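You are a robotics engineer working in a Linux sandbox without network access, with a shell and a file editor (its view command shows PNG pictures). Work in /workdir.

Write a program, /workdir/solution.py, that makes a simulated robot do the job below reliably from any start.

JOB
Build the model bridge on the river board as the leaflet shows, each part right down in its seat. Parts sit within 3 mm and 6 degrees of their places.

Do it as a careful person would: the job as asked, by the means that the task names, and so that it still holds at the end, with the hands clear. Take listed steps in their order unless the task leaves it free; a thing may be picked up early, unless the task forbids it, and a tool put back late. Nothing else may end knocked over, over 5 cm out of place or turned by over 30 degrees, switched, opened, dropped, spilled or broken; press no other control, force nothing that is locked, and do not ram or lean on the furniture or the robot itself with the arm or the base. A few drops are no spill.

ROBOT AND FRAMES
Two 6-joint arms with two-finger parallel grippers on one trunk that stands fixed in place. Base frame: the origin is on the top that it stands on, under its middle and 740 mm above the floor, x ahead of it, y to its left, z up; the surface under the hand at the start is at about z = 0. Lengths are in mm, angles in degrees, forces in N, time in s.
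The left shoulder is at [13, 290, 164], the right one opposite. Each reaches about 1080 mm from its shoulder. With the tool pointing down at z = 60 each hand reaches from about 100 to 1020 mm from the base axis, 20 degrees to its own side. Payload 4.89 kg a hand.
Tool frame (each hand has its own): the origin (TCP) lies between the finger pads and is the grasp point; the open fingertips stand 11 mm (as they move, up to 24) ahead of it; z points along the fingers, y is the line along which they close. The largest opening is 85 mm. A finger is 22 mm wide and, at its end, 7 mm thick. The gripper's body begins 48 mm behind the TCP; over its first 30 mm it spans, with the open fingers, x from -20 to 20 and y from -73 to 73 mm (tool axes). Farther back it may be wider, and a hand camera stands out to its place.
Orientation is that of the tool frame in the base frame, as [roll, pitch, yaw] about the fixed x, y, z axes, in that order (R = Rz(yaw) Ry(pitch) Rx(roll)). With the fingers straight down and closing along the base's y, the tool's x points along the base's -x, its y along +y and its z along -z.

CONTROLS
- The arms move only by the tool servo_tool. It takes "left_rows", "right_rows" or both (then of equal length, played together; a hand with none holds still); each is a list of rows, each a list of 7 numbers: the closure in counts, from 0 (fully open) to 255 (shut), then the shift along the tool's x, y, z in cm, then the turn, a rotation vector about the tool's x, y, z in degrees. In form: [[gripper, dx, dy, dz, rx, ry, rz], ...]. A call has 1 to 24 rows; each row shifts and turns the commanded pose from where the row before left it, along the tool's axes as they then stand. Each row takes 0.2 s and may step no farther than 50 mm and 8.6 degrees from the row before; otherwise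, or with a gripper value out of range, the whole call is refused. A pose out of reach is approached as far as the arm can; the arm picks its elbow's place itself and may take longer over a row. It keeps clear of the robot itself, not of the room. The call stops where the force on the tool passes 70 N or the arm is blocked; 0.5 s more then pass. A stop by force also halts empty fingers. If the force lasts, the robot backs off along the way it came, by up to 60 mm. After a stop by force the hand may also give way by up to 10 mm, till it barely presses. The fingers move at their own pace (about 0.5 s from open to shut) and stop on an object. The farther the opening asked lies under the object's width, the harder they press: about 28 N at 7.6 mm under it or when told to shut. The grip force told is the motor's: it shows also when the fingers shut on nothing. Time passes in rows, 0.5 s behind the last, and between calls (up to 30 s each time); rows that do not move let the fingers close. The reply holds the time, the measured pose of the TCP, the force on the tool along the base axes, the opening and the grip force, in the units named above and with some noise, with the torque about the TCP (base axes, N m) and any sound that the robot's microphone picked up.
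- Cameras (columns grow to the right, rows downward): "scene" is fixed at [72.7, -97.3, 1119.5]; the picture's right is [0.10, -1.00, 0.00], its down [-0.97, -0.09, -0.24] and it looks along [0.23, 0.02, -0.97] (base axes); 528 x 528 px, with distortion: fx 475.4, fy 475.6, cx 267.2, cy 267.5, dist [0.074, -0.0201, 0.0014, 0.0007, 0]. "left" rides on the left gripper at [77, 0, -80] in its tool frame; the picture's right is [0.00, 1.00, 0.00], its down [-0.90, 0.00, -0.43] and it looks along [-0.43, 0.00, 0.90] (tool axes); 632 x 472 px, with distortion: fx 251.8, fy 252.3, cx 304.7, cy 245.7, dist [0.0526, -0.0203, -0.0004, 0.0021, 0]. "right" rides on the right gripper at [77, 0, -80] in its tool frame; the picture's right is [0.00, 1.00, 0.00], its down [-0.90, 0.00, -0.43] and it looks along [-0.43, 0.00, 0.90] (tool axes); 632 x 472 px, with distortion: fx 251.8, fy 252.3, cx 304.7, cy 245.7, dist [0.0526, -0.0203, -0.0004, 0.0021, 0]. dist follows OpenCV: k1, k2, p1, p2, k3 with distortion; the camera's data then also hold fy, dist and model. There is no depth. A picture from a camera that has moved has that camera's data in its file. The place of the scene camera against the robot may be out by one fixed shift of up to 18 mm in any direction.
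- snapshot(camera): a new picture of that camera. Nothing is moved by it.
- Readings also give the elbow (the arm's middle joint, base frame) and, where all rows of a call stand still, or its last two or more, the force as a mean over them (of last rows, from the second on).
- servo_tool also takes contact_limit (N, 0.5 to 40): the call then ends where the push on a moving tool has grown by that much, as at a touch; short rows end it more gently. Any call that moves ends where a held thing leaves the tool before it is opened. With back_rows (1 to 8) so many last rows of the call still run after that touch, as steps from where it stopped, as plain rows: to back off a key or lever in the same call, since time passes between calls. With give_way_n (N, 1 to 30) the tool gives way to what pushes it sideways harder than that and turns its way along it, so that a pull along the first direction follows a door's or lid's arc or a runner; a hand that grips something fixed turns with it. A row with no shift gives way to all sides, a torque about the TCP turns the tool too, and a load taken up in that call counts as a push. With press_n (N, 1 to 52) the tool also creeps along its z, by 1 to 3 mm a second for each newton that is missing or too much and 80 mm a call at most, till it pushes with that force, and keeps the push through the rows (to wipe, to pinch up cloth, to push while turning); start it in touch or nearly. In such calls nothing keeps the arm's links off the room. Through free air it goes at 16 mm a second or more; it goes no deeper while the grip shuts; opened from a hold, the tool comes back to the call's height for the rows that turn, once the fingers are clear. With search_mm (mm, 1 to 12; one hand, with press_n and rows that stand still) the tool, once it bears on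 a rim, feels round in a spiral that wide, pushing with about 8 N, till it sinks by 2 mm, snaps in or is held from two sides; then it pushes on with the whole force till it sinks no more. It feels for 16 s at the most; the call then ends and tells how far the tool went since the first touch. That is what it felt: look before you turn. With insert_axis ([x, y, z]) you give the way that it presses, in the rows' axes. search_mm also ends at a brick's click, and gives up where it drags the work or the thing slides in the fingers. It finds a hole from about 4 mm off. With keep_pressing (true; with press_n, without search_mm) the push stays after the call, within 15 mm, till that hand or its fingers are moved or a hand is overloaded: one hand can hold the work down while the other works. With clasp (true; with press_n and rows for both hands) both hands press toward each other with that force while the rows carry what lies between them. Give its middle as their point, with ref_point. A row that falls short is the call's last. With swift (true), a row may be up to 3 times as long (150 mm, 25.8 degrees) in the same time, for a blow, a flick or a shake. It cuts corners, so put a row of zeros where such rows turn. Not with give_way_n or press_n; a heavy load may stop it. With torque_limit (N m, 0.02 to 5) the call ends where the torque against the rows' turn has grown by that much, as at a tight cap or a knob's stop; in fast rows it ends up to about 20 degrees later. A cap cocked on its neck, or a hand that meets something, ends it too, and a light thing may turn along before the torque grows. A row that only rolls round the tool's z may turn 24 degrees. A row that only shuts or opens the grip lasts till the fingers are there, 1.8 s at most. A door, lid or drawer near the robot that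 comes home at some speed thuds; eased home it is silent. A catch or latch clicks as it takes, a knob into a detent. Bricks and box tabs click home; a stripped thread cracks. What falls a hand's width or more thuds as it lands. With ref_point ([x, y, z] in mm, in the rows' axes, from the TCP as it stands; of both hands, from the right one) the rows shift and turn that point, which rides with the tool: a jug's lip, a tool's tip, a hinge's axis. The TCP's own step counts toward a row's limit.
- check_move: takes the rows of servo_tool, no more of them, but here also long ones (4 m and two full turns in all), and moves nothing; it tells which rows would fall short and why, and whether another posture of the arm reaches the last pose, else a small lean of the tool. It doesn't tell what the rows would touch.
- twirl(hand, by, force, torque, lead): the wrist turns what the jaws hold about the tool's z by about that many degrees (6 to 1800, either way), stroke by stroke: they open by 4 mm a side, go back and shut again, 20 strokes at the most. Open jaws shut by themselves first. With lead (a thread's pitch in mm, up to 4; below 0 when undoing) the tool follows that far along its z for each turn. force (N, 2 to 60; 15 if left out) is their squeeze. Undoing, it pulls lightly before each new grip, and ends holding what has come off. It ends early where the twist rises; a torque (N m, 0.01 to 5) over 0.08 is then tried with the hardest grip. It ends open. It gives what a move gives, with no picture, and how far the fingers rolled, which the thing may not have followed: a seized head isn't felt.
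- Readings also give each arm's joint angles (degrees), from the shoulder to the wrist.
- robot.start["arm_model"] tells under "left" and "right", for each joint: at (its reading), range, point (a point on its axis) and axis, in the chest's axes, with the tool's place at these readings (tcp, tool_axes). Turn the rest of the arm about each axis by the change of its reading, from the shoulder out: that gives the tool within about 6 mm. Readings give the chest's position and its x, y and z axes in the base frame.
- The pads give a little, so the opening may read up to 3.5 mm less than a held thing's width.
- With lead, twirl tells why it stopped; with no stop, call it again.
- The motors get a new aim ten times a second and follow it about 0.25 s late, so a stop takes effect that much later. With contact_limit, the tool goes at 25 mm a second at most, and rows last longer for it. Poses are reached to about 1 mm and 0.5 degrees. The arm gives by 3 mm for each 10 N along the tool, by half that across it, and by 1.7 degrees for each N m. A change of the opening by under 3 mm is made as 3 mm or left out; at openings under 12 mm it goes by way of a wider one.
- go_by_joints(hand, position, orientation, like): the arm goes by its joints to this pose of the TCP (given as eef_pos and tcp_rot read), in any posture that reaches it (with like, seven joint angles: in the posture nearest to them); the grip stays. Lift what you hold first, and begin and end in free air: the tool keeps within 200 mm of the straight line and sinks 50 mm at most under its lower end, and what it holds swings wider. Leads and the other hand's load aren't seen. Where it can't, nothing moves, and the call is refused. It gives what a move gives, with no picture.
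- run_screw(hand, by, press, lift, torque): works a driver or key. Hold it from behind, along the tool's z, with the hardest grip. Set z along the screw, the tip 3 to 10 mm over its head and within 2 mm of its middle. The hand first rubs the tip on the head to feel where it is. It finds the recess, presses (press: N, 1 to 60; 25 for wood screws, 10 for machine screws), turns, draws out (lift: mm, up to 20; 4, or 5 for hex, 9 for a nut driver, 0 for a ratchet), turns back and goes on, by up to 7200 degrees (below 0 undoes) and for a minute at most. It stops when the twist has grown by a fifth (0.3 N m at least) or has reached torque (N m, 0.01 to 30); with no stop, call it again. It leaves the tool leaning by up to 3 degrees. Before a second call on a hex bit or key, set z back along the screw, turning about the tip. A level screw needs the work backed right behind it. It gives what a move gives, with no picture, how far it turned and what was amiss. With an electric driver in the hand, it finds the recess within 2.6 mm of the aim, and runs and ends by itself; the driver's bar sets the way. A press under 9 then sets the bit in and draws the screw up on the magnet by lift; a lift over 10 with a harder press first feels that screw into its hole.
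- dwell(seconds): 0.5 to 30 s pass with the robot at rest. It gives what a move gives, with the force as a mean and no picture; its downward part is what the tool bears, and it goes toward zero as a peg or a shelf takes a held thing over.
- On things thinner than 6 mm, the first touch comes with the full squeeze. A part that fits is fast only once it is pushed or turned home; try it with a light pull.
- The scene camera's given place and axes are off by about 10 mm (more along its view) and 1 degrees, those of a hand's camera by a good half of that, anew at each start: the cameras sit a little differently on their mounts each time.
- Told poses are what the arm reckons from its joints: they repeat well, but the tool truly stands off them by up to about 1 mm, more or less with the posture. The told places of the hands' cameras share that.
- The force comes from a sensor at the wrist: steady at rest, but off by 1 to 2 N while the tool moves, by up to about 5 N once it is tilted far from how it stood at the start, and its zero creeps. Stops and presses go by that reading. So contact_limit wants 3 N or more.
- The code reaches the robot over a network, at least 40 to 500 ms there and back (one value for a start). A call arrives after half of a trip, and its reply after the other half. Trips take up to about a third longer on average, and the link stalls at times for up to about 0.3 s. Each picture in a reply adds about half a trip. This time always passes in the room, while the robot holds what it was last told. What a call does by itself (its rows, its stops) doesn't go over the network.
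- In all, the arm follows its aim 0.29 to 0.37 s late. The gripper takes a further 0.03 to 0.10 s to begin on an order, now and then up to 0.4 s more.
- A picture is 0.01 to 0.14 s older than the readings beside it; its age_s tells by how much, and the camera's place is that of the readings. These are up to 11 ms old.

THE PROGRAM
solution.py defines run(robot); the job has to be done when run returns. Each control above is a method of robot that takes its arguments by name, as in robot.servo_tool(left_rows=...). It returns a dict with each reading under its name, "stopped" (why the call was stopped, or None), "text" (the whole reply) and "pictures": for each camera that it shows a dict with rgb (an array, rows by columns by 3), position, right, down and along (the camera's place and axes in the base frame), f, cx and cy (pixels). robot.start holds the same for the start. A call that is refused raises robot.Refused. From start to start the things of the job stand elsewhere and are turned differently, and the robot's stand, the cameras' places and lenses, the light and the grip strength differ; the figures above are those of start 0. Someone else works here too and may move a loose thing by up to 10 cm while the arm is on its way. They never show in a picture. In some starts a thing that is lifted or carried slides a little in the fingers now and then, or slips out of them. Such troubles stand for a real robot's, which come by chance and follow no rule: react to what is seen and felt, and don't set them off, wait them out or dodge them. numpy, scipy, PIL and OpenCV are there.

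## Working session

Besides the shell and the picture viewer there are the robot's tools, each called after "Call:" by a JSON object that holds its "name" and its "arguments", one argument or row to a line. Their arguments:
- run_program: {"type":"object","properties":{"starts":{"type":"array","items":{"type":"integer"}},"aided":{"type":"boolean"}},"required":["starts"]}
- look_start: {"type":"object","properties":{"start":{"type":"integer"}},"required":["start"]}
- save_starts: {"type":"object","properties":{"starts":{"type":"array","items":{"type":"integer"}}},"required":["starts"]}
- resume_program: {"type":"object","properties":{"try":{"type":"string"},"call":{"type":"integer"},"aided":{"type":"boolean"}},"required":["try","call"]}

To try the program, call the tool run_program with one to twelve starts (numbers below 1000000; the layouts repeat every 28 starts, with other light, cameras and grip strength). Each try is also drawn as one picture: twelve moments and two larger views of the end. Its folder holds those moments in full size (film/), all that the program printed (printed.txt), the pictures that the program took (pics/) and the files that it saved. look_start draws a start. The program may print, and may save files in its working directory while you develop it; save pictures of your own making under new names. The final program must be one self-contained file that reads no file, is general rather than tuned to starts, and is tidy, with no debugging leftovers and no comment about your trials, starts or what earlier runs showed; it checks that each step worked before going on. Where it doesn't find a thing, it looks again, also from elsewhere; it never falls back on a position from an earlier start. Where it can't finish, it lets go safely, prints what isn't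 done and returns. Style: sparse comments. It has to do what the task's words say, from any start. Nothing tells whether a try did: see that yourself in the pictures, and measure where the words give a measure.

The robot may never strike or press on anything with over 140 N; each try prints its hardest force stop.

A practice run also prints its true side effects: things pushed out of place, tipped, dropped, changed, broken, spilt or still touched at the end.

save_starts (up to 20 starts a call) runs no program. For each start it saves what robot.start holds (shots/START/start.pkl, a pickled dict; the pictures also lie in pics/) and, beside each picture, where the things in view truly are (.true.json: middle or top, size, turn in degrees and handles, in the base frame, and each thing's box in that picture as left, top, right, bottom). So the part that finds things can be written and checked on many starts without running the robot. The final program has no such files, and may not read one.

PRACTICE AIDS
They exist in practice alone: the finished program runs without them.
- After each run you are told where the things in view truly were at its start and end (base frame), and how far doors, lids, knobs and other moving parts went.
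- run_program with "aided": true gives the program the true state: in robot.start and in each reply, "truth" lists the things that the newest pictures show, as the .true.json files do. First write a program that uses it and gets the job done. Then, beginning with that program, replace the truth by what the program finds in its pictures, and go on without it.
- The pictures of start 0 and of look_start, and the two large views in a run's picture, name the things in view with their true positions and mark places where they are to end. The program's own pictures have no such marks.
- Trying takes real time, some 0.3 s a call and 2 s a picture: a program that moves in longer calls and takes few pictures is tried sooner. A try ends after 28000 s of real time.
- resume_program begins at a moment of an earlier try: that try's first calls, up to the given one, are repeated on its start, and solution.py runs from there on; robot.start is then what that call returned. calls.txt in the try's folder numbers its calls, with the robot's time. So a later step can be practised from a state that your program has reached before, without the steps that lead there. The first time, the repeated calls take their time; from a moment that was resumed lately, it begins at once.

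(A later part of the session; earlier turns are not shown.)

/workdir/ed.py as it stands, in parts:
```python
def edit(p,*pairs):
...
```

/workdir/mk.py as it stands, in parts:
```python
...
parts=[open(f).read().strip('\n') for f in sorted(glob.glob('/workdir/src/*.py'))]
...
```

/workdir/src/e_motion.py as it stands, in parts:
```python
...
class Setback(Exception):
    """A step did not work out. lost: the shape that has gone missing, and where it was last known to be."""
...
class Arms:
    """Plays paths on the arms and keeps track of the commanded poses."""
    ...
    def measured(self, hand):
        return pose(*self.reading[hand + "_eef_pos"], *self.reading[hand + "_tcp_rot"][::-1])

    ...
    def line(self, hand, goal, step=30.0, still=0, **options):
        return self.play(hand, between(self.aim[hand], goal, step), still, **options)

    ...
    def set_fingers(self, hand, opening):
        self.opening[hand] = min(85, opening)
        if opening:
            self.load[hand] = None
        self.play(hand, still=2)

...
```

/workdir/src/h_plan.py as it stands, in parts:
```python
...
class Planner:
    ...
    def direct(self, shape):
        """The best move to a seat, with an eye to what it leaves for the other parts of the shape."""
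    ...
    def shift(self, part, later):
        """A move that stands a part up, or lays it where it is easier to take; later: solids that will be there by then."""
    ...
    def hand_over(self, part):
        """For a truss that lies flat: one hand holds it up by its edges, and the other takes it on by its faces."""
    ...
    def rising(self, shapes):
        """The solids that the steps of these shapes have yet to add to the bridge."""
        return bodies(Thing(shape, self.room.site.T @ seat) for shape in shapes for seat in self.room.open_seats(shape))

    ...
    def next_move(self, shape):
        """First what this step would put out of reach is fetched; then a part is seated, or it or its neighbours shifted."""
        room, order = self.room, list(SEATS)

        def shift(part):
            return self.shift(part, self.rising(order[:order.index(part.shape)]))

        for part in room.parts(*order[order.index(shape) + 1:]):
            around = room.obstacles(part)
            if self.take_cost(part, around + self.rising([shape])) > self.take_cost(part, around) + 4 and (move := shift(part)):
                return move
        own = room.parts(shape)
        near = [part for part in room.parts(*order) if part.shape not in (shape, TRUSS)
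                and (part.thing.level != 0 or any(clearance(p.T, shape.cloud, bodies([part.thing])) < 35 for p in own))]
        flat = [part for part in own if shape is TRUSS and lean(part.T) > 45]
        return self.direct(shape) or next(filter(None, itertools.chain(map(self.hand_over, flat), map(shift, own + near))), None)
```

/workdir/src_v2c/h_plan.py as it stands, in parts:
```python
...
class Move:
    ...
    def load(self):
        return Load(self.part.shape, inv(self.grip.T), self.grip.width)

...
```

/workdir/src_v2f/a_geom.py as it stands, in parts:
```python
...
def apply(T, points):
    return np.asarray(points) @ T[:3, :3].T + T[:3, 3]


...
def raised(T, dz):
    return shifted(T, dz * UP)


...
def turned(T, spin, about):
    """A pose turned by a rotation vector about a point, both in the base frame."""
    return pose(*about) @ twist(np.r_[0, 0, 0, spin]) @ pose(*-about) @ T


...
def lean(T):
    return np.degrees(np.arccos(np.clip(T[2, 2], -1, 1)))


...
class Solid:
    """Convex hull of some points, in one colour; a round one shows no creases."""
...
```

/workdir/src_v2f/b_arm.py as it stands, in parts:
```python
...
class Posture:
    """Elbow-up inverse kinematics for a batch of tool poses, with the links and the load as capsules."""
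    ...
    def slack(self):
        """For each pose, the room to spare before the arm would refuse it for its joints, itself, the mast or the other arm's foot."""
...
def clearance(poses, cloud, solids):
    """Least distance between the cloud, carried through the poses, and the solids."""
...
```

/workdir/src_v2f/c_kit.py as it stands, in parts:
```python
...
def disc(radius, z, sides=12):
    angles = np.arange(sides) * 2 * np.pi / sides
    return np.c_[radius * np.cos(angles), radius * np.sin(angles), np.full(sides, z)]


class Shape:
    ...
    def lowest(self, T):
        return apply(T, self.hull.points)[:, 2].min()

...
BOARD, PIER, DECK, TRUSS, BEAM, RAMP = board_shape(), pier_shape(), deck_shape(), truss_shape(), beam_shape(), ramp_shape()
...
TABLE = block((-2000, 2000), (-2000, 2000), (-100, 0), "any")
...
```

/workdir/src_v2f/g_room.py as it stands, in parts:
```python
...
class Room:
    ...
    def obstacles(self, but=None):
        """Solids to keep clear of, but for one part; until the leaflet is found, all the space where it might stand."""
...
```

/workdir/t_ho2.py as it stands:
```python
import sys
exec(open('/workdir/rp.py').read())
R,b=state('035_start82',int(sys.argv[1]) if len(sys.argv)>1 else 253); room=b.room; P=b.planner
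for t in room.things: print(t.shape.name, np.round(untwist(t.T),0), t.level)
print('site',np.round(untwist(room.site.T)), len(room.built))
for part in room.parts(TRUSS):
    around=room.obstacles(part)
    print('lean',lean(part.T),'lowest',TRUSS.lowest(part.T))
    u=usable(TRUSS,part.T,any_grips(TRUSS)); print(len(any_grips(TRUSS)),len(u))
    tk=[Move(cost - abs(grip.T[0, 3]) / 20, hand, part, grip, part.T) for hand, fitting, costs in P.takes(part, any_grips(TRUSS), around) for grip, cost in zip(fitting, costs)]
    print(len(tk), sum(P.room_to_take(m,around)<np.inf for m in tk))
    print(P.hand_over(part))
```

```bash
cd /workdir && cat src/e_motion.py; sed -n 1,152p src/c_kit.py
```

```text
# ---------------------------------------------------------------- moving

class Setback(Exception):
    """A step did not work out. lost: the shape that has gone missing, and where it was last known to be."""

    def __init__(self, text, lost=None):
        super().__init__(text)
        self.lost = lost


class Load:
    """A part in a hand: the grip that it was taken with, its pose in the tool's frame, and whether that pose is sure."""

    def __init__(self, shape, grip, sure=True):
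        self.shape, self.grip, self.width, self.T, self.sure = shape, grip, grip.width, inv(grip.T), sure


def carried_cloud(load):
    if load:
        return np.r_[hand_cloud(load.width)[::4], apply(load.T, load.shape.cloud[::3]), apply(load.T, load.shape.hull.points)]
    return hand_cloud(85)[::4]


def rest_poses(hand):
    poses = []
    for angle, span, z in itertools.product((10, -15, 35, -40, 60, -80, -120, -160, 90, 120), (400, 300), (380, 500)):
        a = -SIDE[hand] * angle
        poses.append(tool(*(SHOULDER[hand] + apply(pose(yaw=a), [span, 0, 0]))[:2], z, a))
    return [T for T, slack in zip(poses, Posture(hand, poses).slack()) if slack > 10]


def overhead(hand, T, height):
    """The pose so much higher up; at the end of the arm's reach it lies nearer to the shoulder."""
    poses = [shifted(T, height * UP + step * unit((SHOULDER[hand] - T[:3, 3]) * [1, 1, 0])) for step in range(0, 121, 10)]
    return poses[np.argmax(Posture(hand, poses).reserve > 4)]


def crossings(hand, A, B, wide):
    """Simple ways from A to B: straight, round the shoulder, and by a stop nearer to it or farther out."""
    for span, arc in itertools.product((None, 400, 520, 330)[:1 + 3 * wide], (False, True)):
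        stops = [A, B]
        if span:
            half = sweep(hand, A, B, True)
            stops.insert(1, half[(len(half) - 1) // 2].copy())
            stops[1][:2, 3] = SHOULDER[hand][:2] + span * unit(stops[1][:2, 3] - SHOULDER[hand][:2])
        yield stops, arc


class Arms:
    """Plays paths on the arms and keeps track of the commanded poses."""

    def __init__(self, robot, room):
        self.robot, self.reading, self.room = robot, robot.start, room
        self.aim = {h: self.measured(h) for h in HANDS}
        self.doubt = dict.fromkeys(HANDS, 0.3)
        self.opening, self.load = dict.fromkeys(HANDS, 85), dict.fromkeys(HANDS)
        self.rests, self.link_room, self.refused = {h: rest_poses(h) for h in HANDS}, 14.0, []

    def measured(self, hand):
        return pose(*self.reading[hand + "_eef_pos"], *self.reading[hand + "_tcp_rot"][::-1])

    def gap(self, hand):
        return self.reading[hand + "_finger_gap"]

    def force(self, hand):
        return np.array(self.reading.get(hand + "_mean force") or self.reading[hand + "_wrist_force"], float)

    def rows(self, hand, poses):
        steps = [untwist(inv(a) @ b) * [0.1, 0.1, 0.1, 1, 1, 1] for a, b in zip([self.aim[hand]] + poses, poses)]
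        return [[255 - 3 * self.opening[hand], *map(float, step)] for step in steps]

    def play(self, hand, poses=(), still=0, retreating=False, **options):
        """Runs through the poses; tells whether a touch ended the move."""
        path = [T for a, b in itertools.pairwise([self.aim[hand], *poses]) for T in between(a, b, 49, 8.5)]
        poses = path + [path[-1] if path else self.aim[hand]] * still
        for i in range(0, len(poses), 24):
            chunk, start, load, self.refused = poses[i:i + 24], self.aim[hand], self.load[hand], []
            try:
                self.reading = self.robot.servo_tool(**{hand + "_rows": self.rows(hand, chunk)}, **options)
            except self.robot.Refused as refusal:
                raise Setback(f"a move of the {hand} hand was refused: {refusal}") from None
            stop, end, reached = self.reading["stopped"] or "", chunk[-1], self.measured(hand)
            touched = "as much as was asked" in stop
            if touched:
                way = unit(end[:3, 3] - start[:3, 3])
                self.aim[hand] = shifted(end, way * (way @ (reached - end)[:3, 3]))
            elif "press_n" in options:
                self.aim[hand], self.doubt[hand] = raised(reached, -0.36 * self.force(hand)[2]), 4.0
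            elif stop or np.abs(untwist(inv(end) @ reached)).max() > 8:
                self.aim[hand], self.doubt[hand], stop = reached, 4.0, stop or "it fell short"
            else:
                self.aim[hand] = end
            if load and ("left the tool" in stop or self.gap(hand) < load.width - 4):
                self.load[hand] = None
                raise Setback(f"the {load.shape.name} slipped out of the {hand} hand", (load.shape, apply(reached @ load.T, load.shape.middle)))
            if touched:
                return True
            if stop:
                passed = [start] + chunk
                last = np.argmin([np.linalg.norm(untwist(inv(T) @ reached)) for T in passed])
                if not retreating:
                    self.play(hand, [passed[max(0, last - 1)]], retreating=True)
                raise Setback(f"the {hand} hand was stopped: {stop}")
        if path and still and not options:
            # Resting poses scatter about the commanded one, so their running mean tells where that lies.
            gain = self.doubt[hand] / (self.doubt[hand] + 1)
            self.aim[hand] = self.aim[hand] @ twist(gain * untwist(inv(self.aim[hand]) @ self.measured(hand)))
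            self.doubt[hand] = gain + 0.05
        return False

    def line(self, hand, goal, step=30.0, still=0, **options):
        return self.play(hand, between(self.aim[hand], goal, step), still, **options)

    def press(self, hand, force, poses=(), still=4):
        self.play(hand, poses, still, press_n=force, insert_axis=[float(v) for v in -self.aim[hand][2, :3]])

    def press_home(self, hand, force):
        for _ in range(4):
            self.press(hand, force)
            if self.force(hand)[2] > 0.7 * force:
                return

    def set_fingers(self, hand, opening):
        self.opening[hand] = min(85, opening)
        if opening:
            self.load[hand] = None
        self.play(hand, still=2)

    def grip(self, hand, width):
        """Shuts the fingers; on wide things by steps, since there the tips move forward as well and would strike."""
        for opening in [width + 4, width - 3] * (width > 30) + [0]:
            self.set_fingers(hand, opening)

    def rise(self, hand, height):
        """Goes straight up to this height, or as far toward it as the arm can."""
        poses = [raised(self.aim[hand], dz) for dz in np.arange(0, height - self.aim[hand][2, 3] + 10, 20)]
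        if len(poses) > 1:
            slack = Posture(hand, poses).slack()
            slack = np.minimum(slack, Posture(hand, poses).slack_to(Posture(OTHER[hand], self.aim[OTHER[hand]])))
            self.line(hand, poses[np.cumprod(slack >= min(0, slack[0] - 1)).sum() - 1], still=2)

    def reachable(self, hand, poses):
        spaced = [poses[i] for i in np.unique(np.linspace(0, len(poses) - 1, 25).round().astype(int)[1:])]
        question = {hand + "_rows": self.rows(hand, spaced)}
        with contextlib.suppress(self.robot.Refused):
            if question not in self.refused and "fall short" not in self.robot.check_move(**question)["text"]:
                return True
        self.refused.append(question)
        return False

    def routes(self, hand, start, goal, load, solids):
        """Ways that rise, cross over and come down again, clear of the solids and of the arm itself. Loads stay low."""
        cloud, ends, clutter = carried_cloud(load), Posture(hand, [start, goal], load), [self.room.clutter]
        low = [apply(T, cloud)[:, 2].min() for T in (start, goal)]
        slack = min(0.0, ends.slack().min() - 1)
        link_room = min(self.link_room, link_clearance(Posture(hand, start), solids + clutter)[0] - 2)
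        margin = min(12.0, clearance(raised(start, max(0.0, 120 - low[0])), cloud, solids) - 5, clearance(goal, cloud, solids) - 1)

        def ways(level, plain):
            A, B = (overhead(hand, T, level - z) if level > z else T for T, z in zip((start, goal), low))
            ascent = between(start, A, 30) + [A] if A[2, 3] > start[2, 3] + 1 else []
            descent = [B] + between(B, goal, 35) if B[2, 3] > goal[2, 3] else []
            for stops, arc in crossings(hand, A, B, level >= 120) if plain else ((way, False) for way in detours(hand, A, B, load, slack)):
                onward = [T for a, b in itertools.pairwise(stops) for T in sweep(hand, a, b, arc)] + descent
                posture = Posture(hand, ascent + onward, load)
                if posture.slack().min() >= slack and np.abs(np.diff(posture.roll)).max(initial=0) < 90:
                    if link_clearance(posture, solids + clutter).min() > link_room:
                        dense = [T for a, b in itertools.pairwise([A] + onward) for T in between(a, b, 16, 6)]
                        if clearance(dense, cloud, solids + clutter * (level < 120)) > margin:
                            yield ascent + onward

        found = False
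        if link_clearance(Posture(hand, goal), solids + clutter)[0] > link_room:
            for level in [24, 42, 66, 98] * bool(load) + [120, 160, 220, 300]:
                for path in ways(level, True):
                    found = True
                    yield path
            if not found:
                yield from ways(150, False)

    def refuges(self, hand, coming):
        """Poses in which this arm would be clear of the other one's coming postures: the roomy ones first, the present one best."""
        slacks = [(min(p.slack_to(Posture(hand, T)).min() for p in coming), T) for T in [self.aim[hand]] + self.rests[hand]]
        return [T for slack, T in sorted(slacks, key=lambda pair: pair[0] < 30) if slack > 0]

    def make_way(self, hand, coming, polite=True):
        refuges = self.refuges(hand, coming)
        moves = (T is self.aim[hand] or not self.load[hand] and self.travel(hand, T, polite=polite) for T in refuges[:6])
        return any(moves) or any(T is self.aim[hand] for T in refuges)

    def travel(self, hand, goal, then=(), polite=False):
        """Goes to the goal through free air; the poses in then, which are to follow, have to be open as well.

        A polite move leaves the other arm where it is."""
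        other, then, load = OTHER[hand], list(then), self.load[hand]
        for i, path in enumerate(itertools.islice(self.routes(hand, self.aim[hand], goal, load, self.room.obstacles()), 9)):
            posture = Posture(hand, path + then, load)
            slack = posture.slack_to(Posture(other, self.aim[other]))
            if slack.min() < 30 and not polite and i < 3 and self.make_way(other, [posture]) or slack.min() > np.clip(slack[0] - 1, -8, 0):
                if self.reachable(hand, path + then):
                    self.play(hand, path, still=2)
                    return True
        return False
# ---------------------------------------------------------------- the kit

def block(xs, ys, zs, colour):
    return Solid(box_points(xs, ys, zs), colour)


def plate(outline, half, colour):
    """An outline in the x-z plane, with a thickness along y."""
    return Solid([(x, y, z) for x, z in outline for y in (-half, half)], colour)


def patch(xs, ys, z, colour, layer=1):
    """Colour printed on a level face."""
    return block(xs, ys, (z - 0.3, z + 0.02 * layer), colour)


def disc(radius, z, sides=12):
    angles = np.arange(sides) * 2 * np.pi / sides
    return np.c_[radius * np.cos(angles), radius * np.sin(angles), np.full(sides, z)]


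class Shape:
    """A kind of thing: its solids as seen, its bodies as bumped into, and samples along its edges."""

    def __init__(self, name, solids, bodies=None, period=180, samples=None):
        self.name, self.solids, self.period, self.members = name, solids, period, [(self, np.eye(4))]
        self.hull = Solid(np.vstack([s.points for s in solids]))
        self.bodies = bodies or [self.hull]
        self.size = np.ptp(self.hull.points, axis=0)
        self.middle = (self.hull.points.max(0) + self.hull.points.min(0)) / 2
        self.points, self.tangents, self.weights = samples or edge_samples(solids, np.clip(self.size.max() / 45, 1.5, 6.0))

    def cloud(self):
        return np.vstack([surface_points(s.points, 6.0) for s in self.bodies])

    def lowest(self, T):
        return apply(T, self.hull.points)[:, 2].min()

    def apart(self, A, B):
        """How far a corner has to go from one pose to the other."""
        twins = [apply(B @ pose(yaw=turn), self.hull.points) for turn in range(0, 360, self.period)]
        return np.linalg.norm(twins - apply(A, self.hull.points), axis=2).max(1).min()

    def slides(self, T, share=0.25):
        """Poses in steps along its length, out to a share of that either way."""
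        n = int(share * self.size.max() / 10)
        return [T @ pose(*(10 * i * (self.size == self.size.max()))) for i in range(-n, n + 1)]

    def laid(self, T, level):
        """The nearest pose in which it lies square on this level."""
        axis = T[:3, np.abs(T[2, :3]).argmax()]
        T = turned(T, swing(axis * np.sign(axis[2]), UP), apply(T, self.middle))
        return raised(T, level - self.lowest(T))


def moved(solids, T):
    return [s.moved(T) for s in solids]


def joined(name, members, period=360):
    """One shape out of several (shape, pose) pairs."""
    samples = zip(*((apply(T, s.points), s.tangents @ T[:3, :3].T, s.weights) for s, T in members))
    shape = Shape(name, [b for s, T in members for b in moved(s.solids, T)], [b for s, T in members for b in moved(s.bodies, T)],
                  period, [np.concatenate(column) for column in samples])
    shape.members = members
    return shape


def edge_samples(solids, step):
    """Points, directions and weights along the edges; of two that run close together the upper, later one counts."""
    samples, taken = [], np.zeros((0, 2, 3))
    for solid in (s for s in reversed(solids) if s.colour != "any"):
        for a, b in sorted(solid.edges(), key=lambda ends: -ends[0][2] - ends[1][2]):
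            length = np.linalg.norm(b - a)
            if length > 2.2:
                n, inset = max(3, int(length / step)), min(1.5 / length, 0.3)
                points = a + (b - a) * np.linspace(inset, 1 - inset, n)[:, None]
                beside = taken[np.abs(unit(taken[:, 1] - taken[:, 0]) @ (b - a)) > 0.99 * length]
                gaps = segment_gap(points[:, None], points[:, None], beside[:, 0], beside[:, 1])
                samples += [(p, (b - a) / length, (6 / n) ** 0.5) for p in points[(gaps > 1.15).all(1)]]
                taken = np.r_[taken, [(a, b)]]
    return map(np.array, zip(*samples))


def board_shape():
    outline = [(sx * x, sy * y) for x, y in ((225, 47), (222.7, 52.7), (217, 55)) for sx in (1, -1) for sy in (1, -1)]
    solids = [Solid([(x, y, z) for x, y in outline for z in zs], colour)
              for zs, colour in (((0, 19.9), "wood"), ((19.7, 20), "green"))]
    solids.append(patch((-55, 55), (-55.01, 55.01), 20, "blue"))
    for s in (1, -1):
        solids += [patch((s * 54, s * 71), (-55.02, 55.02), 20, "any", 2),
                   patch((s * 75.7, s * 100.3), (-28.3, 28.3), 20, "wood"),
                   patch((s * 104.6, s * 215.2), (-22.3, 22.3), 20, "wood")]
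    return Shape("board", solids)


def pier_shape():
    body = Solid(np.r_[box_points((-11.95, 11.95), (-27.9, 27.9), (1, 33.9)), box_points((-11, 11), (-27, 27), (0,))], "stone")
    peg = Solid(np.r_[disc(4, 33.8), disc(4, 42.5), disc(2.2, 46)], "wood", True)
    return Shape("pier", [body, peg], [body, peg])


def deck_shape():
    solids = [block((-103, 103), (-29, 29), (0, 13.9), "wood"), patch((-103.01, 103.01), (-29.01, 29.01), 14, "road", 0)]
    solids += [patch((-84.3, 84.3), (y - 3.3, y + 3.3), 14, "wood") for y in (-22, 22)]
    solids += [patch((x - 7, x + 7), (-1.2, 1.2), 14, "white") for x in range(-56, 57, 28)]
    return Shape("deck", solids)


def truss_shape():
    pieces = [[(-82.8, 0), (82.8, 0), (84, 1.2), (84, 14), (82.1, 18), (-82.1, 18), (-84, 14), (-84, 1.2)],
              [(-64.2, 55), (64.2, 55), (58.9, 66), (-58.9, 66)]]
    for s in (1, -1):
        pieces += [[(s * x, z) for x, z in outline] for outline in (
            [(84, 14), (58.9, 66), (49.5, 66), (74.5, 14)],
            [(5.3, 65), (5.3, 70.5), (6.8, 72), (35.2, 72), (36.7, 70.5), (36.7, 65)],
            [(47.3, 65), (47.3, 70.5), (48.8, 72), (56, 72), (59.38, 65)])]
    solids = [plate(outline, 3, "red") for outline in pieces]
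    return Shape("truss", solids + [plate([(-73, 18), (73, 18), (55, 55), (-55, 55)], 2.9, "any")])


def beam_shape():
    pieces = [[(-31, 7), (31, 7), (31, 20), (-31, 20)],
              [(-17.2, 0), (17.2, 0), (18.7, 1.5), (18.7, 8), (-18.7, 8), (-18.7, 1.5)]]
    pieces += [[(s * x, z) for x, z in ((26.8, 0), (31, 0), (31, 8), (25.3, 8), (25.3, 1.5))] for s in (1, -1)]
    return Shape("beam", [plate(outline, 5, "yellow").moved(pose(yaw=90)) for outline in pieces])


def ramp_shape():
    slope = pose(z=28, pitch=-np.degrees(np.arctan2(40, 110)))
    solids = [plate([(-55, 0), (55, 0), (55, 48), (-55, 8)], 22, "wood"), patch((-57.5, 57.5), (-21, 21), 0, "road").moved(slope)]
    solids += [patch((x - 7, x + 7), (-1.2, 1.2), 0, "white", 2).moved(slope) for x in (-42, -14, 14, 42)]
    return Shape("ramp", solids, period=360)


BOARD, PIER, DECK, TRUSS, BEAM, RAMP = board_shape(), pier_shape(), deck_shape(), truss_shape(), beam_shape(), ramp_shape()
HOLDER = Shape("holder", [block((-55, 55), (-38, 38), (0, 26), "wood")])
RACK = joined("rack", [(HOLDER, pose()), (TRUSS, pose(0, 22, 12)), (TRUSS, pose(0, -22, 12))], 180)
TABLE = block((-2000, 2000), (-2000, 2000), (-100, 0), "any")
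FEET = [Solid(np.r_[disc(100, -100, 24), disc(100, 230, 24)] + base * [1, 1, 0]) for base in SHOULDER.values()]
LEAFLET = Shape("leaflet", [plate([(-96, 0), (-94, 0), (58, 264), (56, 265)], 210, "paper"), block((-94, 96), (-210, 210), (0, 1), "paper")],
                [plate([(-98, 0), (97, 0), (70, 267), (54, 267)], 212, "any")], 360)

# The leaflet's steps in their order: the seats in the board's frame, how deep they are, and which part forms them.
SEATS = {PIER: [pose(x, 0, 14) for x in (88, -88)],
         DECK: [pose(0, 0, 48)],
         TRUSS: [pose(0, y, 53) for y in (22, -22)],
         BEAM: [pose(x, 0, 112) for x in (0, 42, -42)],
         RAMP: [pose(160, 0, 14, 180), pose(-160, 0, 14)]}
DEPTHS = {PIER: 6, DECK: 12, TRUSS: 9, BEAM: 13, RAMP: 6}
BEARERS = {DECK: PIER, TRUSS: DECK, BEAM: TRUSS}
```

```bash
cd /workdir && export OMP_NUM_THREADS=1 OPENBLAS_NUM_THREADS=1 && python t_ho2.py 270; cat tru.py; python tru.py 035_start82 255 270 "bridge truss,cross beam" | tail -12
```

```text
leaflet [ 608. -383.    5.    0.    1.   -1.] 0.0
beam [ 362. -120.    0.    0.   -0.  -30.] 0.0
ramp [242. -79.   0.   0.  -0. 180.] 0.0
ramp [ 239.   -1.    0.   -0.   -0. -180.] 0.0
rack [ 389. -448.   -0.    0.   -0.   99.] 0.0
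truss [ 368. -325.   23.   50.  -93.  -93.] 20.04
beam [ 400. -200.    0.    0.   -0.   89.] 0.0
site [ 246. -381.    0.    0.    0.   91.] 4
lean 89.91524687268179 lowest 20.024182111965892
6546 88
144 0
None
exec(open('/workdir/rp.py').read())
import sys
run=sys.argv[1]; a,z=map(int,sys.argv[2:4]); w=sys.argv[4].split(','); R=records(run); last=None
for i in range(a,min(z+1,len(R))):
    r=R[i][2]
    if isinstance(r,dict) and r.get('truth'):
        s=[(k['name'].split()[-1],*np.round(k['centre']).astype(int).tolist(),'y%d'%round(k['yaw']),'t%d'%k['tilt']) for k in r['truth'] if any(x in k['name'] for x in w) and 'centre' in k]
        if s!=last: print(i,R[i][0][:5],' | '.join(' '.join(map(str,t)) for t in s))
        last=s
255 check truss 338 -306 23 y-123 t90 | truss 268 -382 89 y-89 t0 | beam 402 -207 10 y176 t0 | beam 362 -120 10 y-30 t0 | beam 360 -320 10 y-60 t0
261 servo truss 338 -306 23 y-123 t90 | truss 268 -382 89 y-89 t0 | beam 402 -207 34 y176 t0 | beam 362 -120 10 y-30 t0 | beam 360 -320 10 y-60 t0
263 servo truss 338 -306 23 y-123 t90 | truss 268 -382 89 y-89 t0 | beam 400 -200 38 y-90 t0 | beam 362 -120 10 y-30 t0 | beam 360 -320 10 y-60 t0
264 servo truss 338 -306 23 y-123 t90 | truss 268 -382 89 y-89 t0 | beam 400 -200 10 y-90 t0 | beam 362 -120 10 y-30 t0 | beam 360 -320 10 y-60 t0
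```

```bash
cd /workdir && export OMP_NUM_THREADS=1 OPENBLAS_NUM_THREADS=1 && cat ed.py mk.py && cat src/a_geom.py | sed -n 1,152p
```

```text
def edit(p,*pairs):
    p='/workdir/'+p; s=open(p).read()
    for a,b in pairs:
        if isinstance(a,tuple):
            i=s.index(a[0]); j=s.index(a[1],i) if a[1] else len(s); s=s[:i]+b+s[j:]
        else:
            assert s.count(a)==1,(p,a,s.count(a)); s=s.replace(a,b)
    open(p,'w').write(s)
import sys,glob,re
parts=[open(f).read().strip('\n') for f in sorted(glob.glob('/workdir/src/*.py'))]
s='\n\n\n'.join(parts)+'\n'
if 'final' in sys.argv: s=''.join(l for l in s.splitlines(True) if not l.rstrip().endswith('# dev'))
else: s+='\n\n'+open('/workdir/devtail.py').read()
for a in sys.argv[1:]:
    if a.endswith('.pkl'): s+=f'\nRESUME={"/workdir/runs/"+a!r}\n'
    elif a.endswith('.py'): s+='\n'+open(a).read()
open('/workdir/solution.py','w').write(s); compile(s,'solution.py','exec'); print(len(s.splitlines()),'lines')
"""Builds the model bridge: finds the parts with the hand cameras and seats them in the leaflet's order."""
import bisect
import contextlib
import copy
import functools
import itertools

import cv2
import numpy as np
from scipy import ndimage
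from scipy.optimize import least_squares, linear_sum_assignment
from scipy.spatial import ConvexHull
from scipy.spatial.transform import Rotation

HANDS = ("left", "right")
OTHER = {"left": "right", "right": "left"}
UP = np.array([0.0, 0.0, 1.0])
FINGERS_DOWN = np.diag([-1.0, 1.0, -1.0, 1.0])


# ---------------------------------------------------------------- poses

def pose(x=0.0, y=0.0, z=0.0, yaw=0.0, pitch=0.0, roll=0.0):
    T = np.eye(4)
    T[:3, :3] = Rotation.from_euler("xyz", [roll, pitch, yaw], degrees=True).as_matrix()
    T[:3, 3] = x, y, z
    return T


def tool(x, y, z, yaw=0.0, tilt=0.0):
    """Fingers down, the camera behind the heading yaw; tilt leans the hand about its closing line."""
    return pose(x, y, z, yaw) @ FINGERS_DOWN @ pose(pitch=tilt)


def twist(v):
    """Pose from a shift (mm) and a rotation vector (degrees)."""
    T = np.eye(4)
    T[:3, :3] = cv2.Rodrigues(np.radians(np.asarray(v[3:6], float)))[0]
    T[:3, 3] = v[:3]
    return T


def twists(shifts, spins):
    T = np.tile(np.eye(4), (len(shifts), 1, 1))
    T[:, :3, :3], T[:, :3, 3] = Rotation.from_rotvec(spins, degrees=True).as_matrix(), shifts
    return T


def untwist(T):
    return np.r_[T[:3, 3], Rotation.from_matrix(T[:3, :3]).as_rotvec(degrees=True)]


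def inv(T):
    out = np.eye(4)
    out[:3, :3] = T[:3, :3].T
    out[:3, 3] = -T[:3, :3].T @ T[:3, 3]
    return out


def apply(T, points):
    return np.asarray(points) @ T[:3, :3].T + T[:3, 3]


def shifted(T, by):
    out = T.copy()
    out[:3, 3] += by
    return out


def raised(T, dz):
    return shifted(T, dz * UP)


def backed(T, distance):
    """A tool's pose, drawn back the steepest way that its pads allow."""
    closing = T[..., :3, 1]
    out = np.array(T)
    out[..., :3, 3] += distance * unit(UP - closing * closing[..., 2:])
    return out


def turned(T, spin, about):
    """A pose turned by a rotation vector about a point, both in the base frame."""
    return pose(*about) @ twist(np.r_[0, 0, 0, spin]) @ pose(*-about) @ T


def swing(a, b):
    """The least turn that takes one direction to another."""
    return unit(np.cross(a, b)) * np.degrees(np.arccos(np.clip(a @ b, -1, 1)))


def heading(T):
    return np.degrees(np.arctan2(T[1, 0], T[0, 0]))


def lean(T):
    return np.degrees(np.arccos(np.clip(T[2, 2], -1, 1)))


def wrap(angle, period=360.0):
    return (angle + period / 2) % period - period / 2


def unit(v):
    return v / np.maximum(np.linalg.norm(v, axis=-1, keepdims=True), 1e-9)


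def dot(a, b):
    return np.einsum("...i,...i->...", a, b)


def by_axis(axis, along, across, about, tip):
    """Figures for the shifts and turns of a frame, by whether its axes lie along this direction or across it."""
    on = np.abs(axis) > 0.7
    return np.r_[np.where(on, along, across), np.where(on, about, tip)]


def box_points(xs, ys, zs):
    return np.array(list(itertools.product(xs, ys, zs)), float)


class Solid:
    """Convex hull of some points, in one colour; a round one shows no creases."""

    def __init__(self, points, colour="any", round_=False):
        hull = ConvexHull(points)
        self.points = np.asarray(points, float)[hull.vertices]
        self.planes = np.unique(hull.equations.round(4) + 0.0, axis=0)
        self.colour, self.round = colour, round_

    def edges(self):
        on = np.abs(self.points @ self.planes[:, :3].T + self.planes[:, 3]) < 0.04
        return [(self.points[i], self.points[j]) for i, j in itertools.combinations(range(len(on)), 2)
                if (on[i] & on[j]).sum() >= 2]

    def moved(self, T):
        out = copy.copy(self)
        out.points = apply(T, self.points)
        normals = self.planes[:, :3] @ T[:3, :3].T
        out.planes = np.c_[normals, self.planes[:, 3] - normals @ T[:3, 3]]
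        return out

    def distance(self, points):
        return (points @ self.planes[:, :3].T + self.planes[:, 3]).max(-1)

    def meet(self, eye, rays):
        """How far along each ray from the eye the solid begins (inf: never), and at which face."""
        rate = rays @ self.planes[:, :3].T
        t = -(self.planes[:, :3] @ eye + self.planes[:, 3]) / np.where(np.abs(rate) < 1e-9, 1e-9, rate)
        entering = np.where(rate < -1e-9, t, -np.inf)
        near, far = entering.max(1), np.where(rate < -1e-9, np.inf, t).min(1)
        return np.where((near < far) & (far > 0), near, np.inf), entering.argmax(1)
```

```bash
cd /workdir && cat src/b_arm.py; cat res.py sh.py
```

```text
# ---------------------------------------------------------------- the robot's own shape

SHOULDER = {"left": np.array([60.0, 420.0, 164.0]), "right": np.array([60.0, -420.0, 164.0])}
SIDE = {"left": -1.0, "right": 1.0}
UPPER, FOREARM, WRIST_OFFSET, WRIST_LINK, TOOL_LENGTH = 425.0, 392.0, 134.0, 100.0, 242.0
LINK_RADII = np.array([64, 60, 50, 55, 38, 40, 40, 40, 40, 24, 20], float)
LINK_PAIRS = [(i, j) for i in (0, 1, 2) for j in range(5, 13)] + [(4, j) for j in range(7, 13)]
# The gaps that are kept between one link and another; the last two links stand for the load.
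MARGINS = np.array([[38] * 6 + [30] * 3 + [22, 22, 48, 48]] + [[38] * 10 + [22] * 3] * 4)
MAST = (np.array([[0, 0, 0], [-105, 0, 110], [-5, 0, 110]], float),
        np.array([[0, 0, 20], [55, 0, 110], [-190, 0, 950]], float), np.array([52.0, 27.0, 22.0]))


def segment_gap(a0, a1, b0, b1):
    u, v, w = a1 - a0, b1 - b0, a0 - b0
    a, b, c, d, e = dot(u, u) + 1e-9, dot(u, v), dot(v, v) + 1e-9, dot(u, w), dot(v, w)
    s = np.clip((b * e - c * d) / np.maximum(a * c - b * b, 1e-9), 0, 1)
    t = np.clip((b * s + e) / c, 0, 1)
    s = np.clip((b * t - d) / a, 0, 1)
    return np.linalg.norm(w + s[..., None] * u - t[..., None] * v, axis=-1)


class Posture:
    """Elbow-up inverse kinematics for a batch of tool poses, with the links and the load as capsules."""

    def __init__(self, hand, poses, load=None):
        T = np.asarray(poses).reshape(-1, 4, 4)
        base, side = SHOULDER[hand], SIDE[hand]
        tx, ty, tz, tcp = (T[:, :3, i] for i in range(4))
        wrist = tcp - TOOL_LENGTH * tz
        d = wrist - base
        span = np.hypot(d[:, 0], d[:, 1])
        pan = np.arctan2(d[:, 1], d[:, 0]) - side * np.arcsin(np.clip(WRIST_OFFSET / span, 0, 1))
        out = np.c_[np.cos(pan), np.sin(pan), 0 * pan]
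        left = np.cross(UP, out)
        aside = side * left
        link = unit(np.cross(tz, left))
        knuckle = wrist - WRIST_LINK * link - WRIST_OFFSET * aside
        r, h = dot(knuckle - base, out), knuckle[:, 2] - base[2]
        bend = np.arccos(np.clip((r * r + h * h - UPPER ** 2 - FOREARM ** 2) / (2 * UPPER * FOREARM), -1, 1))
        lift = np.arctan2(r, h) - np.arctan2(FOREARM * np.sin(bend), UPPER + FOREARM * np.cos(bend))
        upper = np.sin(lift)[:, None] * out + np.cos(lift)[:, None] * UP
        elbow = base + UPPER * upper
        self.pan, self.lift, self.bend = np.degrees([pan, lift, bend])
        self.roll = np.degrees(np.arctan2(dot(np.cross(link, tx), tz), -dot(link, tx)))
        self.reserve = UPPER + FOREARM - 3 - np.hypot(r, h)
        self.within = ((span > WRIST_OFFSET + 25) & (np.abs(self.pan) < 165) & (self.lift > -90) & (self.lift < 108)
                       & (self.bend < 162) & (np.abs(self.roll) < 171))
        ends = [(base * [1, 1, 0] + 0 * d, base + 20 * UP + 0 * d),
                (base + 38 * aside, base + 158 * aside),
                (base + 138 * aside, base + 138 * aside + 400 * upper),
                (elbow + 27 * aside, elbow + 147 * aside),
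                (elbow + 7 * aside, knuckle + 7 * aside),
                (knuckle - 13 * aside, knuckle + 127 * aside),
                (wrist - 110 * link, wrist + 10 * link),
                (wrist - 20 * tz, wrist + 60 * tz),
                (wrist + 60 * tz, tcp - 85 * tz),
                (tcp - 35 * tz - 48 * ty, tcp - 35 * tz + 48 * ty),
                (tcp - 100 * tz + 40 * tx, tcp - 92 * tz + 82 * tx)]
        self.hand, self.radii = hand, LINK_RADII
        if load:
            order, half = np.argsort(load.shape.size), np.diag(load.shape.size - load.shape.size.min()) / 2
            for side in (half[order[1]], -half[order[1]]):
                ends.append([tcp + T[:, :3, :3] @ apply(load.T, load.shape.middle + side + s * half[order[2]]) for s in (1, -1)])
            self.radii = np.r_[LINK_RADII, [load.shape.size.min() / 2] * 2]
        self.a, self.b = (np.stack(e, 1) for e in zip(*ends))

    def gaps_to(self, a, b, radii):
        gaps = segment_gap(self.a[:, :, None], self.b[:, :, None], a, b) - self.radii[:, None] - radii
        return gaps.min((1, 2))

    def slack(self):
        """For each pose, the room to spare before the arm would refuse it for its joints, itself, the mast or the other arm's foot."""
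        i, j = np.array([pair for pair in LINK_PAIRS if pair[1] < len(self.radii)]).T
        own = segment_gap(self.a[:, i], self.b[:, i], self.a[:, j], self.b[:, j]) - self.radii[i] - self.radii[j]
        foot = SHOULDER[OTHER[self.hand]]
        across = segment_gap(self.a, self.b, foot * [1, 1, 0], foot + 20 * UP) - self.radii - LINK_RADII[0]
        gaps = np.c_[own - MARGINS[i, j], across - MARGINS[0, :len(self.radii)], self.gaps_to(*MAST) - 16, self.reserve / 2]
        return np.where(self.within, gaps.min(1), -99.0)

    def slack_to(self, other):
        return self.gaps_to(other.a[:, None], other.b[:, None], other.radii) - 24


def fingertip(gap):
    return float(np.interp(gap, [0, 18, 32, 45, 65, 85], [24.1, 24.2, 23.4, 21.8, 17.4, 10.9]))


def gripper_pieces(gap):
    """Corner points of the two fingers, their linkages and the palm, in the tool frame."""
    tip, half, pieces = fingertip(gap), gap / 2, []
    for s in (1, -1):
        pieces.append(np.r_[box_points((-11, 11), (s * half, s * (half + 7)), (tip, tip - 38)),
                            box_points((-8, 8), (s * (half + 13),), (tip - 20, tip - 38))])
        pieces.append(np.r_[box_points((-13.5, 13.5), (s * (half + 1), s * (half + 19)), (tip - 38, tip - 50)),
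                            box_points((-13.5, 13.5), (s * (0.6 * half + 47),), (0.6 * tip - 55, 0.6 * tip - 72)),
                            box_points((-19.5, 19.5), (s * half, s * (half + 14)), (tip - 50,)),
                            box_points((-19.5, 19.5), (s * 6, s * 30), (-75, -82))])
    pieces.append(np.r_[box_points((-20, 20), (-36, 36), (-62, -140)), box_points((-37, 37), (-18, 18), (-64, -140))])
    return pieces


def surface_points(corners, step):
    points = []
    for a, b, c in corners[ConvexHull(corners).simplices]:
        n = int(max(np.linalg.norm(b - a), np.linalg.norm(c - a), np.linalg.norm(c - b)) / step * 1.5) + 1
        points += [a + (b - a) * i / n + (c - a) * j / n for i in range(n + 1) for j in range(n + 1 - i)]
    points = np.array(points)
    return np.r_[corners, points[np.unique(np.round(points / step), axis=0, return_index=True)[1]]]


@functools.cache
def hand_cloud(gap):
    pieces = gripper_pieces(gap) + [box_points((58, 98), (-24, 24), (-70, -112)), box_points((30, 70), (-12, 12), (-92, -125))]
    return np.vstack([surface_points(p, 4.0 if i in (0, 2) else 8.0) for i, p in enumerate(pieces)])


def clearance(poses, cloud, solids):
    """Least distance between the cloud, carried through the poses, and the solids."""
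    poses = np.asarray(poses).reshape(-1, 4, 4)
    points = (cloud @ poses[:, :3, :3].transpose(0, 2, 1) + poses[:, None, :3, 3])
    low, high, least = points.min(1), points.max(1), 40.0
    for solid in solids:
        near = ((low < solid.points.max(0) + least) & (high > solid.points.min(0) - least)).all(1)
        if near.any():
            least = min(least, solid.distance(points[near].reshape(-1, 3)).min())
    return least


def link_clearance(posture, solids):
    """For each pose, the distance of the links from the solids; shoulder and hand are surer of their places than the rest."""
    t = np.linspace(0, 1, 9)[:, None, None, None]
    points = posture.a[:, 1:9] * (1 - t) + posture.b[:, 1:9] * t
    radii = np.broadcast_to(LINK_RADII[1:9] - [10, 0, 0, 0, 0, 0, 0, 10], points.shape[:3])
    gaps, low = np.full(radii.shape, 40.0), points[..., 2] - radii - 40
    for solid in solids:
        near = low < solid.points[:, 2].max()
        gaps[near] = np.minimum(gaps[near], solid.distance(points[near]) - radii[near])
    return gaps.min((0, 2))


def between(A, B, step=30.0, turn=8.0):
    """Poses on the straight way from A (left out) to B."""
    spin = untwist(inv(A) @ B)[3:]
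    shift = B[:3, 3] - A[:3, 3]
    n = max(1, int(np.ceil(max(np.linalg.norm(shift) / step, np.linalg.norm(spin) / turn))))
    return [shifted(A @ twist(np.r_[0, 0, 0, spin * i / n]), shift * i / n) for i in range(1, n + 1)]


def sweep(hand, A, B, arc):
    """Poses from A (left out) to B, straight or round the shoulder, turning the way that the wrist allows."""
    ends = Posture(hand, [A, B])
    yaws, leans = [], []
    for T, guess in zip((A, B), ends.pan + ends.roll):
        spin = swing(-UP, T[:3, 2])
        yaws.append(guess + wrap(heading(twist(np.r_[0, 0, 0, -spin]) @ T @ FINGERS_DOWN) - guess))
        leans.append(spin @ pose(yaw=yaws[-1])[:3, :3])

    def places(t):
        line = A[:3, 3] * (1 - t) + B[:3, 3] * t
        a, b = (complex(*(T[:2, 3] - SHOULDER[hand][:2])) for T in (A, B))
        z = (abs(a) * (1 - t) + abs(b) * t) * np.exp(1j * (np.angle(a) * (1 - t) + np.angle(b) * t))
        return np.c_[SHOULDER[hand][:2] + np.c_[z.real, z.imag], line[:, 2]] if arc else line

    length = np.linalg.norm(np.diff(places(np.linspace(0, 1, 20)[:, None]), axis=0), axis=1).sum()
    turn = np.hypot(yaws[1] - yaws[0], np.linalg.norm(leans[1] - leans[0]))
    t = np.linspace(0, 1, int(max(length / 44, turn / 8)) + 2)[1:, None]
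    headings = twists(places(t), UP * (yaws[0] * (1 - t) + yaws[1] * t))
    return list(headings @ twists(0 * t * UP, leans[0] * (1 - t) + leans[1] * t) @ FINGERS_DOWN)


def detours(hand, A, B, load, slack):
    """Ways from A to B by two stops drawn at random, for tight corners; the shortest first."""
    def free(a, b):
        return Posture(hand, sweep(hand, a, b, False), load).slack().min() > slack

    rng, line = np.random.default_rng(0), np.array([A] + sweep(hand, A, B, False))
    stops = line[rng.integers(len(line), size=400)] @ twists(np.zeros((400, 3)), rng.normal(0, [14, 14, 30], (400, 3)))
    stops[:, :3, 3] += np.c_[rng.normal(0, 70, (400, 2)), rng.exponential(50, 400)]
    stops = stops[Posture(hand, stops, load).slack() > 4][:160]
    ways = [[A, a, b, B] for a, b in itertools.product([T for T in stops if free(A, T)], [T for T in stops if free(T, B)])]
    ways.sort(key=lambda way: np.linalg.norm(np.diff(way, axis=0)[:, :3] * [100, 100, 100, 1], axis=(1, 2)).sum())
    return (way for way in ways[:400] if free(way[1], way[2]))
import sys,glob,re
for d in sorted(glob.glob(f'/workdir/runs/{sys.argv[1]}_*'),key=lambda d:int(d.split('start')[-1])):
    L=open(d+'/trace.txt').read().splitlines()
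    c=lambda p:sum(bool(re.search(p,l)) for l in L)
    rise={}
    for l in L:
        w=l.split()
        if w[1]=='rise': rise[w[2]]=max(rise.get(w[2],-9),float(w[3]))
    print(d.split('/')[-1],'calls',L[-1].split()[0],'moves',c(' move '),'press',c(' press '),'felt',c(' felt '),'stop',c('STOP'),'rise',rise)
    for l in L:
        if 'SETBACK' in l: print('    ',l[:130])
import sys,re
# compact trace: sh.py run [from] [to] [-regex to drop]
run=sys.argv[1]; a=int(sys.argv[2]) if len(sys.argv)>2 else 0; z=int(sys.argv[3]) if len(sys.argv)>3 else 9999
keep=sys.argv[4] if len(sys.argv)>4 else None
for l in open(f'/workdir/runs/{run}/trace.txt'):
    n=int(l.split()[0][1:])
    if not a<=n<=z: continue
    if keep:
        if not re.search(keep,l): continue
    elif re.search(r'CHECKPOINT| site | bearers |chart|  still|lookout| board |  take ',l): continue
    l=l.replace('-0.0','0').replace('0.0 ','0 ') if False else re.sub(r'(?<![\d.])-?0\.0(?!\d)','0',l)
    print(l,end='')
```

```bash
cd /workdir && export OMP_NUM_THREADS=1 OPENBLAS_NUM_THREADS=1 && python - <<'E'
from ed import edit
edit('src/h_plan.py',
(("        def shift(part):\n","        for part in room.parts(*order[order.index(shape) + 1:]):"),
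'''        def shift(part, off=()):
            halos = [Solid(np.vstack(apply(other.T, shape.hull.points)[:, None] + disc(25, 0))) for other in off]
            return self.shift(part, self.rising(order[:order.index(part.shape)]) + halos)

'''),
(("        flat = [part for part in own",None),
'''        ways = itertools.chain((self.hand_over(part) for part in own if shape is TRUSS and lean(part.T) > 45), map(shift, own),
                               (shift(part, own) for part in near))
        return self.direct(shape) or next(filter(None, ways), None)
'''))
E
cat > tr_flat.py <<'E'
def TRIAL(b,hand,when):
    arms=b.arms; load=arms.load[hand]
    if not hasattr(b,'left'): b.left=2; b.rng=np.random.default_rng(int(abs(b.room.site.T[0,3])*1000)); b.last=None
    if load.shape is not TRUSS or b.left==0 or b.last==(len(b.room.built)): return
    b.left-=1; b.last=len(b.room.built); f=b.rng.uniform(0.35,0.7)
    def play(h,poses=(),still=0,**o):
        if h==hand and arms.load[h] and still==2 and len(poses)>2:
            del arms.play
            poses=list(poses); around=[s for s in b.room.obstacles() if s is not TABLE]
            def room(T):
                P=T@load.T
                return clearance(raised(P,-TRUSS.lowest(P)),TRUSS.cloud,around)+b.rng.uniform(0,5)
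            k=max(range(len(poses)),key=lambda i:room(poses[i]))
            arms.play(h,poses[:k+1],still=1)
            A=arms.aim[h]; P=A@load.T
            for s in b.rng.permutation([1,-1]):
                B=turned(raised(A,10),s*22*P[:3,0],A[:3,3])
                if Posture(h,B,load).slack()[0]>0: arms.line(h,B,still=1); break
            T=arms.measured(h)@load.T; arms.set_fingers(h,60); arms.play(h,still=3)
            raise Setback(f"the {load.shape.name} slipped (test)",(load.shape,apply(T,load.shape.middle)))
        return Arms.play(arms,h,poses,still,**o)
    arms.play=play
E
python mk.py tr_flat.py; grep -n "RESUME\|TRIAL" devtail.py | head
```

```text
2362 lines
32:RESUME=None; TRIAL=None
50:    b=U(open(RESUME,'rb')).load(); b.scout.recent=[]; b.arms.link_room=14.0; b.__dict__.setdefault("shaken",False); b.arms.refused=[]; b.planner.failures=[f for f in b.planner.failures if len(f)==2]
```

Call:
{"name": "run_program", "arguments": {
  "starts": [1,2,5],
  "aided": true
}}

```text
start 1: the program ran to its end; ended at 877 s after 464 calls; force stops 0; side effects: none; picture: runs/036_start1/film.png
truly, at the start (base frame, mm): river board middle [192.0, 110.0, 10.0], turned -91.0 degrees; bridge pier middle [301.0, 169.0, 23.0], turned -13.0 degrees; road ramp middle [353.0, -344.0, 24.0], turned 146.0 degrees; bridge pier middle [77.0, 217.0, 23.0], turned 141.0 degrees; road ramp middle [176.0, -337.0, 24.0], turned -48.0 degrees; road deck middle [316.0, 452.0, 7.0], turned 3.0 degrees; bridge truss middle [294.0, -36.0, 48.0], turned -80.0 degrees; bridge truss middle [337.0, -29.0, 48.0], turned -80.0 degrees; cross beam middle [272.0, -248.0, 10.0], turned 88.0 degrees; cross beam middle [79.0, -79.0, 10.0], turned -118.0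 degrees; cross beam middle [457.0, -226.0, 10.0], turned 173.0 degrees; leaflet middle [502.0, 117.0, 133.0], turned -87.0 degrees; truss holder middle [315.0, -33.0, 13.0], turned -80.0 degrees
truly, at the end (base frame, mm): river board middle [191.0, 110.0, 10.0], turned -91.0 degrees; bridge pier middle [193.0, 197.0, 37.0], turned -91.0 degrees; road ramp middle [188.0, -50.0, 38.0], turned 89.0 degrees; bridge pier middle [189.0, 21.0, 37.0], turned 89.0 degrees; road ramp middle [195.0, 269.0, 38.0], turned -91.0 degrees; road deck middle [190.0, 109.0, 55.0], turned -91.0 degrees; bridge truss middle [212.0, 108.0, 89.0], turned -91.0 degrees; bridge truss middle [168.0, 110.0, 89.0], turned -91.0 degrees; cross beam middle [190.0, 67.0, 122.0], turned 89.0 degrees; cross beam middle [191.0, 151.0, 122.0], turned -92.0 degrees; cross beam middle [191.0, 109.0, 122.0], turned 89.0 degrees; truss holder middle [315.0, -33.0, 13.0], turned -80.0 degrees; leaflet middle [502.0, 117.0, 133.0], turned -87.0 degrees
the pier slipped out of the left hand
the deck slipped out of the left hand
the truss slipped (test)
the truss slipped (test)
The bridge is built.

start 2: the program ran to its end; ended at 1191 s after 594 calls; force stops 0; side effects: none; picture: runs/036_start2/film.png
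truly, at the start (base frame, mm): river board middle [199.0, 34.0, 10.0], turned 80.0 degrees; bridge pier middle [314.0, 323.0, 23.0], turned -107.0 degrees; road ramp middle [282.0, -327.0, 24.0], turned 92.0 degrees; bridge pier middle [409.0, 339.0, 23.0], turned 141.0 degrees; road ramp middle [121.0, -297.0, 24.0], turned 140.0 degrees; road deck middle [387.0, 471.0, 7.0], turned -20.0 degrees; bridge truss middle [348.0, 44.0, 48.0], turned -97.0 degrees; bridge truss middle [392.0, 39.0, 48.0], turned -97.0 degrees; cross beam middle [395.0, -198.0, 10.0], turned -140.0 degrees; cross beam middle [355.0, -92.0, 10.0], turned -59.0 degrees; cross beam middle [461.0, -264.0, 10.0], turned 53.0 degrees; leaflet middle [556.0, 60.0, 133.0], turned -87.0 degrees; truss holder middle [370.0, 42.0, 13.0], turned -97.0 degrees
truly, at the end (base frame, mm): river board middle [200.0, 34.0, 10.0], turned 80.0 degrees; bridge pier middle [215.0, 121.0, 37.0], turned -100.0 degrees; road ramp middle [171.0, -122.0, 38.0], turned 80.0 degrees; bridge pier middle [184.0, -52.0, 37.0], turned 80.0 degrees; road ramp middle [228.0, 191.0, 38.0], turned -100.0 degrees; road deck middle [199.0, 35.0, 55.0], turned -100.0 degrees; bridge truss middle [178.0, 39.0, 89.0], turned -100.0 degrees; bridge truss middle [221.0, 31.0, 89.0], turned -100.0 degrees; cross beam middle [192.0, -7.0, 122.0], turned -101.0 degrees; cross beam middle [207.0, 76.0, 122.0], turned -101.0 degrees; cross beam middle [200.0, 35.0, 122.0], turned 79.0 degrees; truss holder middle [370.0, 42.0, 13.0], turned -97.0 degrees; leaflet middle [556.0, 60.0, 133.0], turned -87.0 degrees
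the truss slipped (test)
the truss slipped (test)
a truss does not seem to be in its seat
the truss was not gripped
a truss does not seem to be in its seat
the truss is no longer where it was
the truss is no longer where it was
The bridge is built.

start 5: the program ran to its end; ended at 693 s after 342 calls; force stops 0; side effects: none; picture: runs/036_start5/film.png
truly, at the start (base frame, mm): river board middle [140.0, 68.0, 10.0], turned -91.0 degrees; bridge pier middle [307.0, 236.0, 23.0], turned 21.0 degrees; road ramp middle [221.0, -219.0, 24.0], turned -8.0 degrees; bridge pier middle [-82.0, 80.0, 23.0], turned -135.0 degrees; road ramp middle [350.0, -345.0, 24.0], turned -122.0 degrees; road deck middle [218.0, 410.0, 7.0], turned -43.0 degrees; bridge truss middle [264.0, 65.0, 48.0], turned -110.0 degrees; bridge truss middle [306.0, 50.0, 48.0], turned -110.0 degrees; cross beam middle [244.0, 239.0, 10.0], turned 49.0 degrees; cross beam middle [376.0, -234.0, 10.0], turned -92.0 degrees; leaflet middle [457.0, 51.0, 133.0], turned -90.0 degrees; truss holder middle [285.0, 57.0, 13.0], turned -110.0 degrees
truly, at the end (base frame, mm): river board middle [140.0, 68.0, 10.0], turned -91.0 degrees; bridge pier middle [141.0, 156.0, 37.0], turned 89.0 degrees; road ramp middle [221.0, -219.0, 24.0], turned -8.0 degrees; bridge pier middle [140.0, -20.0, 37.0], turned 90.0 degrees; road ramp middle [350.0, -345.0, 24.0], turned -122.0 degrees; road deck middle [141.0, 68.0, 55.0], turned 89.0 degrees; bridge truss middle [205.0, 96.0, 19.0], turned -98.0 degrees; bridge truss middle [163.0, 67.0, 89.0], turned -91.0 degrees; cross beam middle [244.0, 239.0, 10.0], turned 49.0 degrees; cross beam middle [75.0, -283.0, 10.0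], turned 21.0 degrees; cross beam middle [376.0, -234.0, 10.0], turned -92.0 degrees
the pier is no longer where it was
the truss slipped (test)
no way was found to bring a truss to its seat
no way was found to bring a truss to its seat
no way was found to bring a truss to its seat
no way was found to bring a truss to its seat
no way was found to bring a truss to its seat
no way was found to bring a truss to its seat
no way was found to bring a truss to its seat
no way was found to bring a truss to its seat
no way was found to bring a truss to its seat
no way was found to bring a truss to its seat
no way was found to bring a truss to its seat
no way was found to bring a truss to its seat
Not in place: 1 x truss, 3 x beam, 2 x ramp
```

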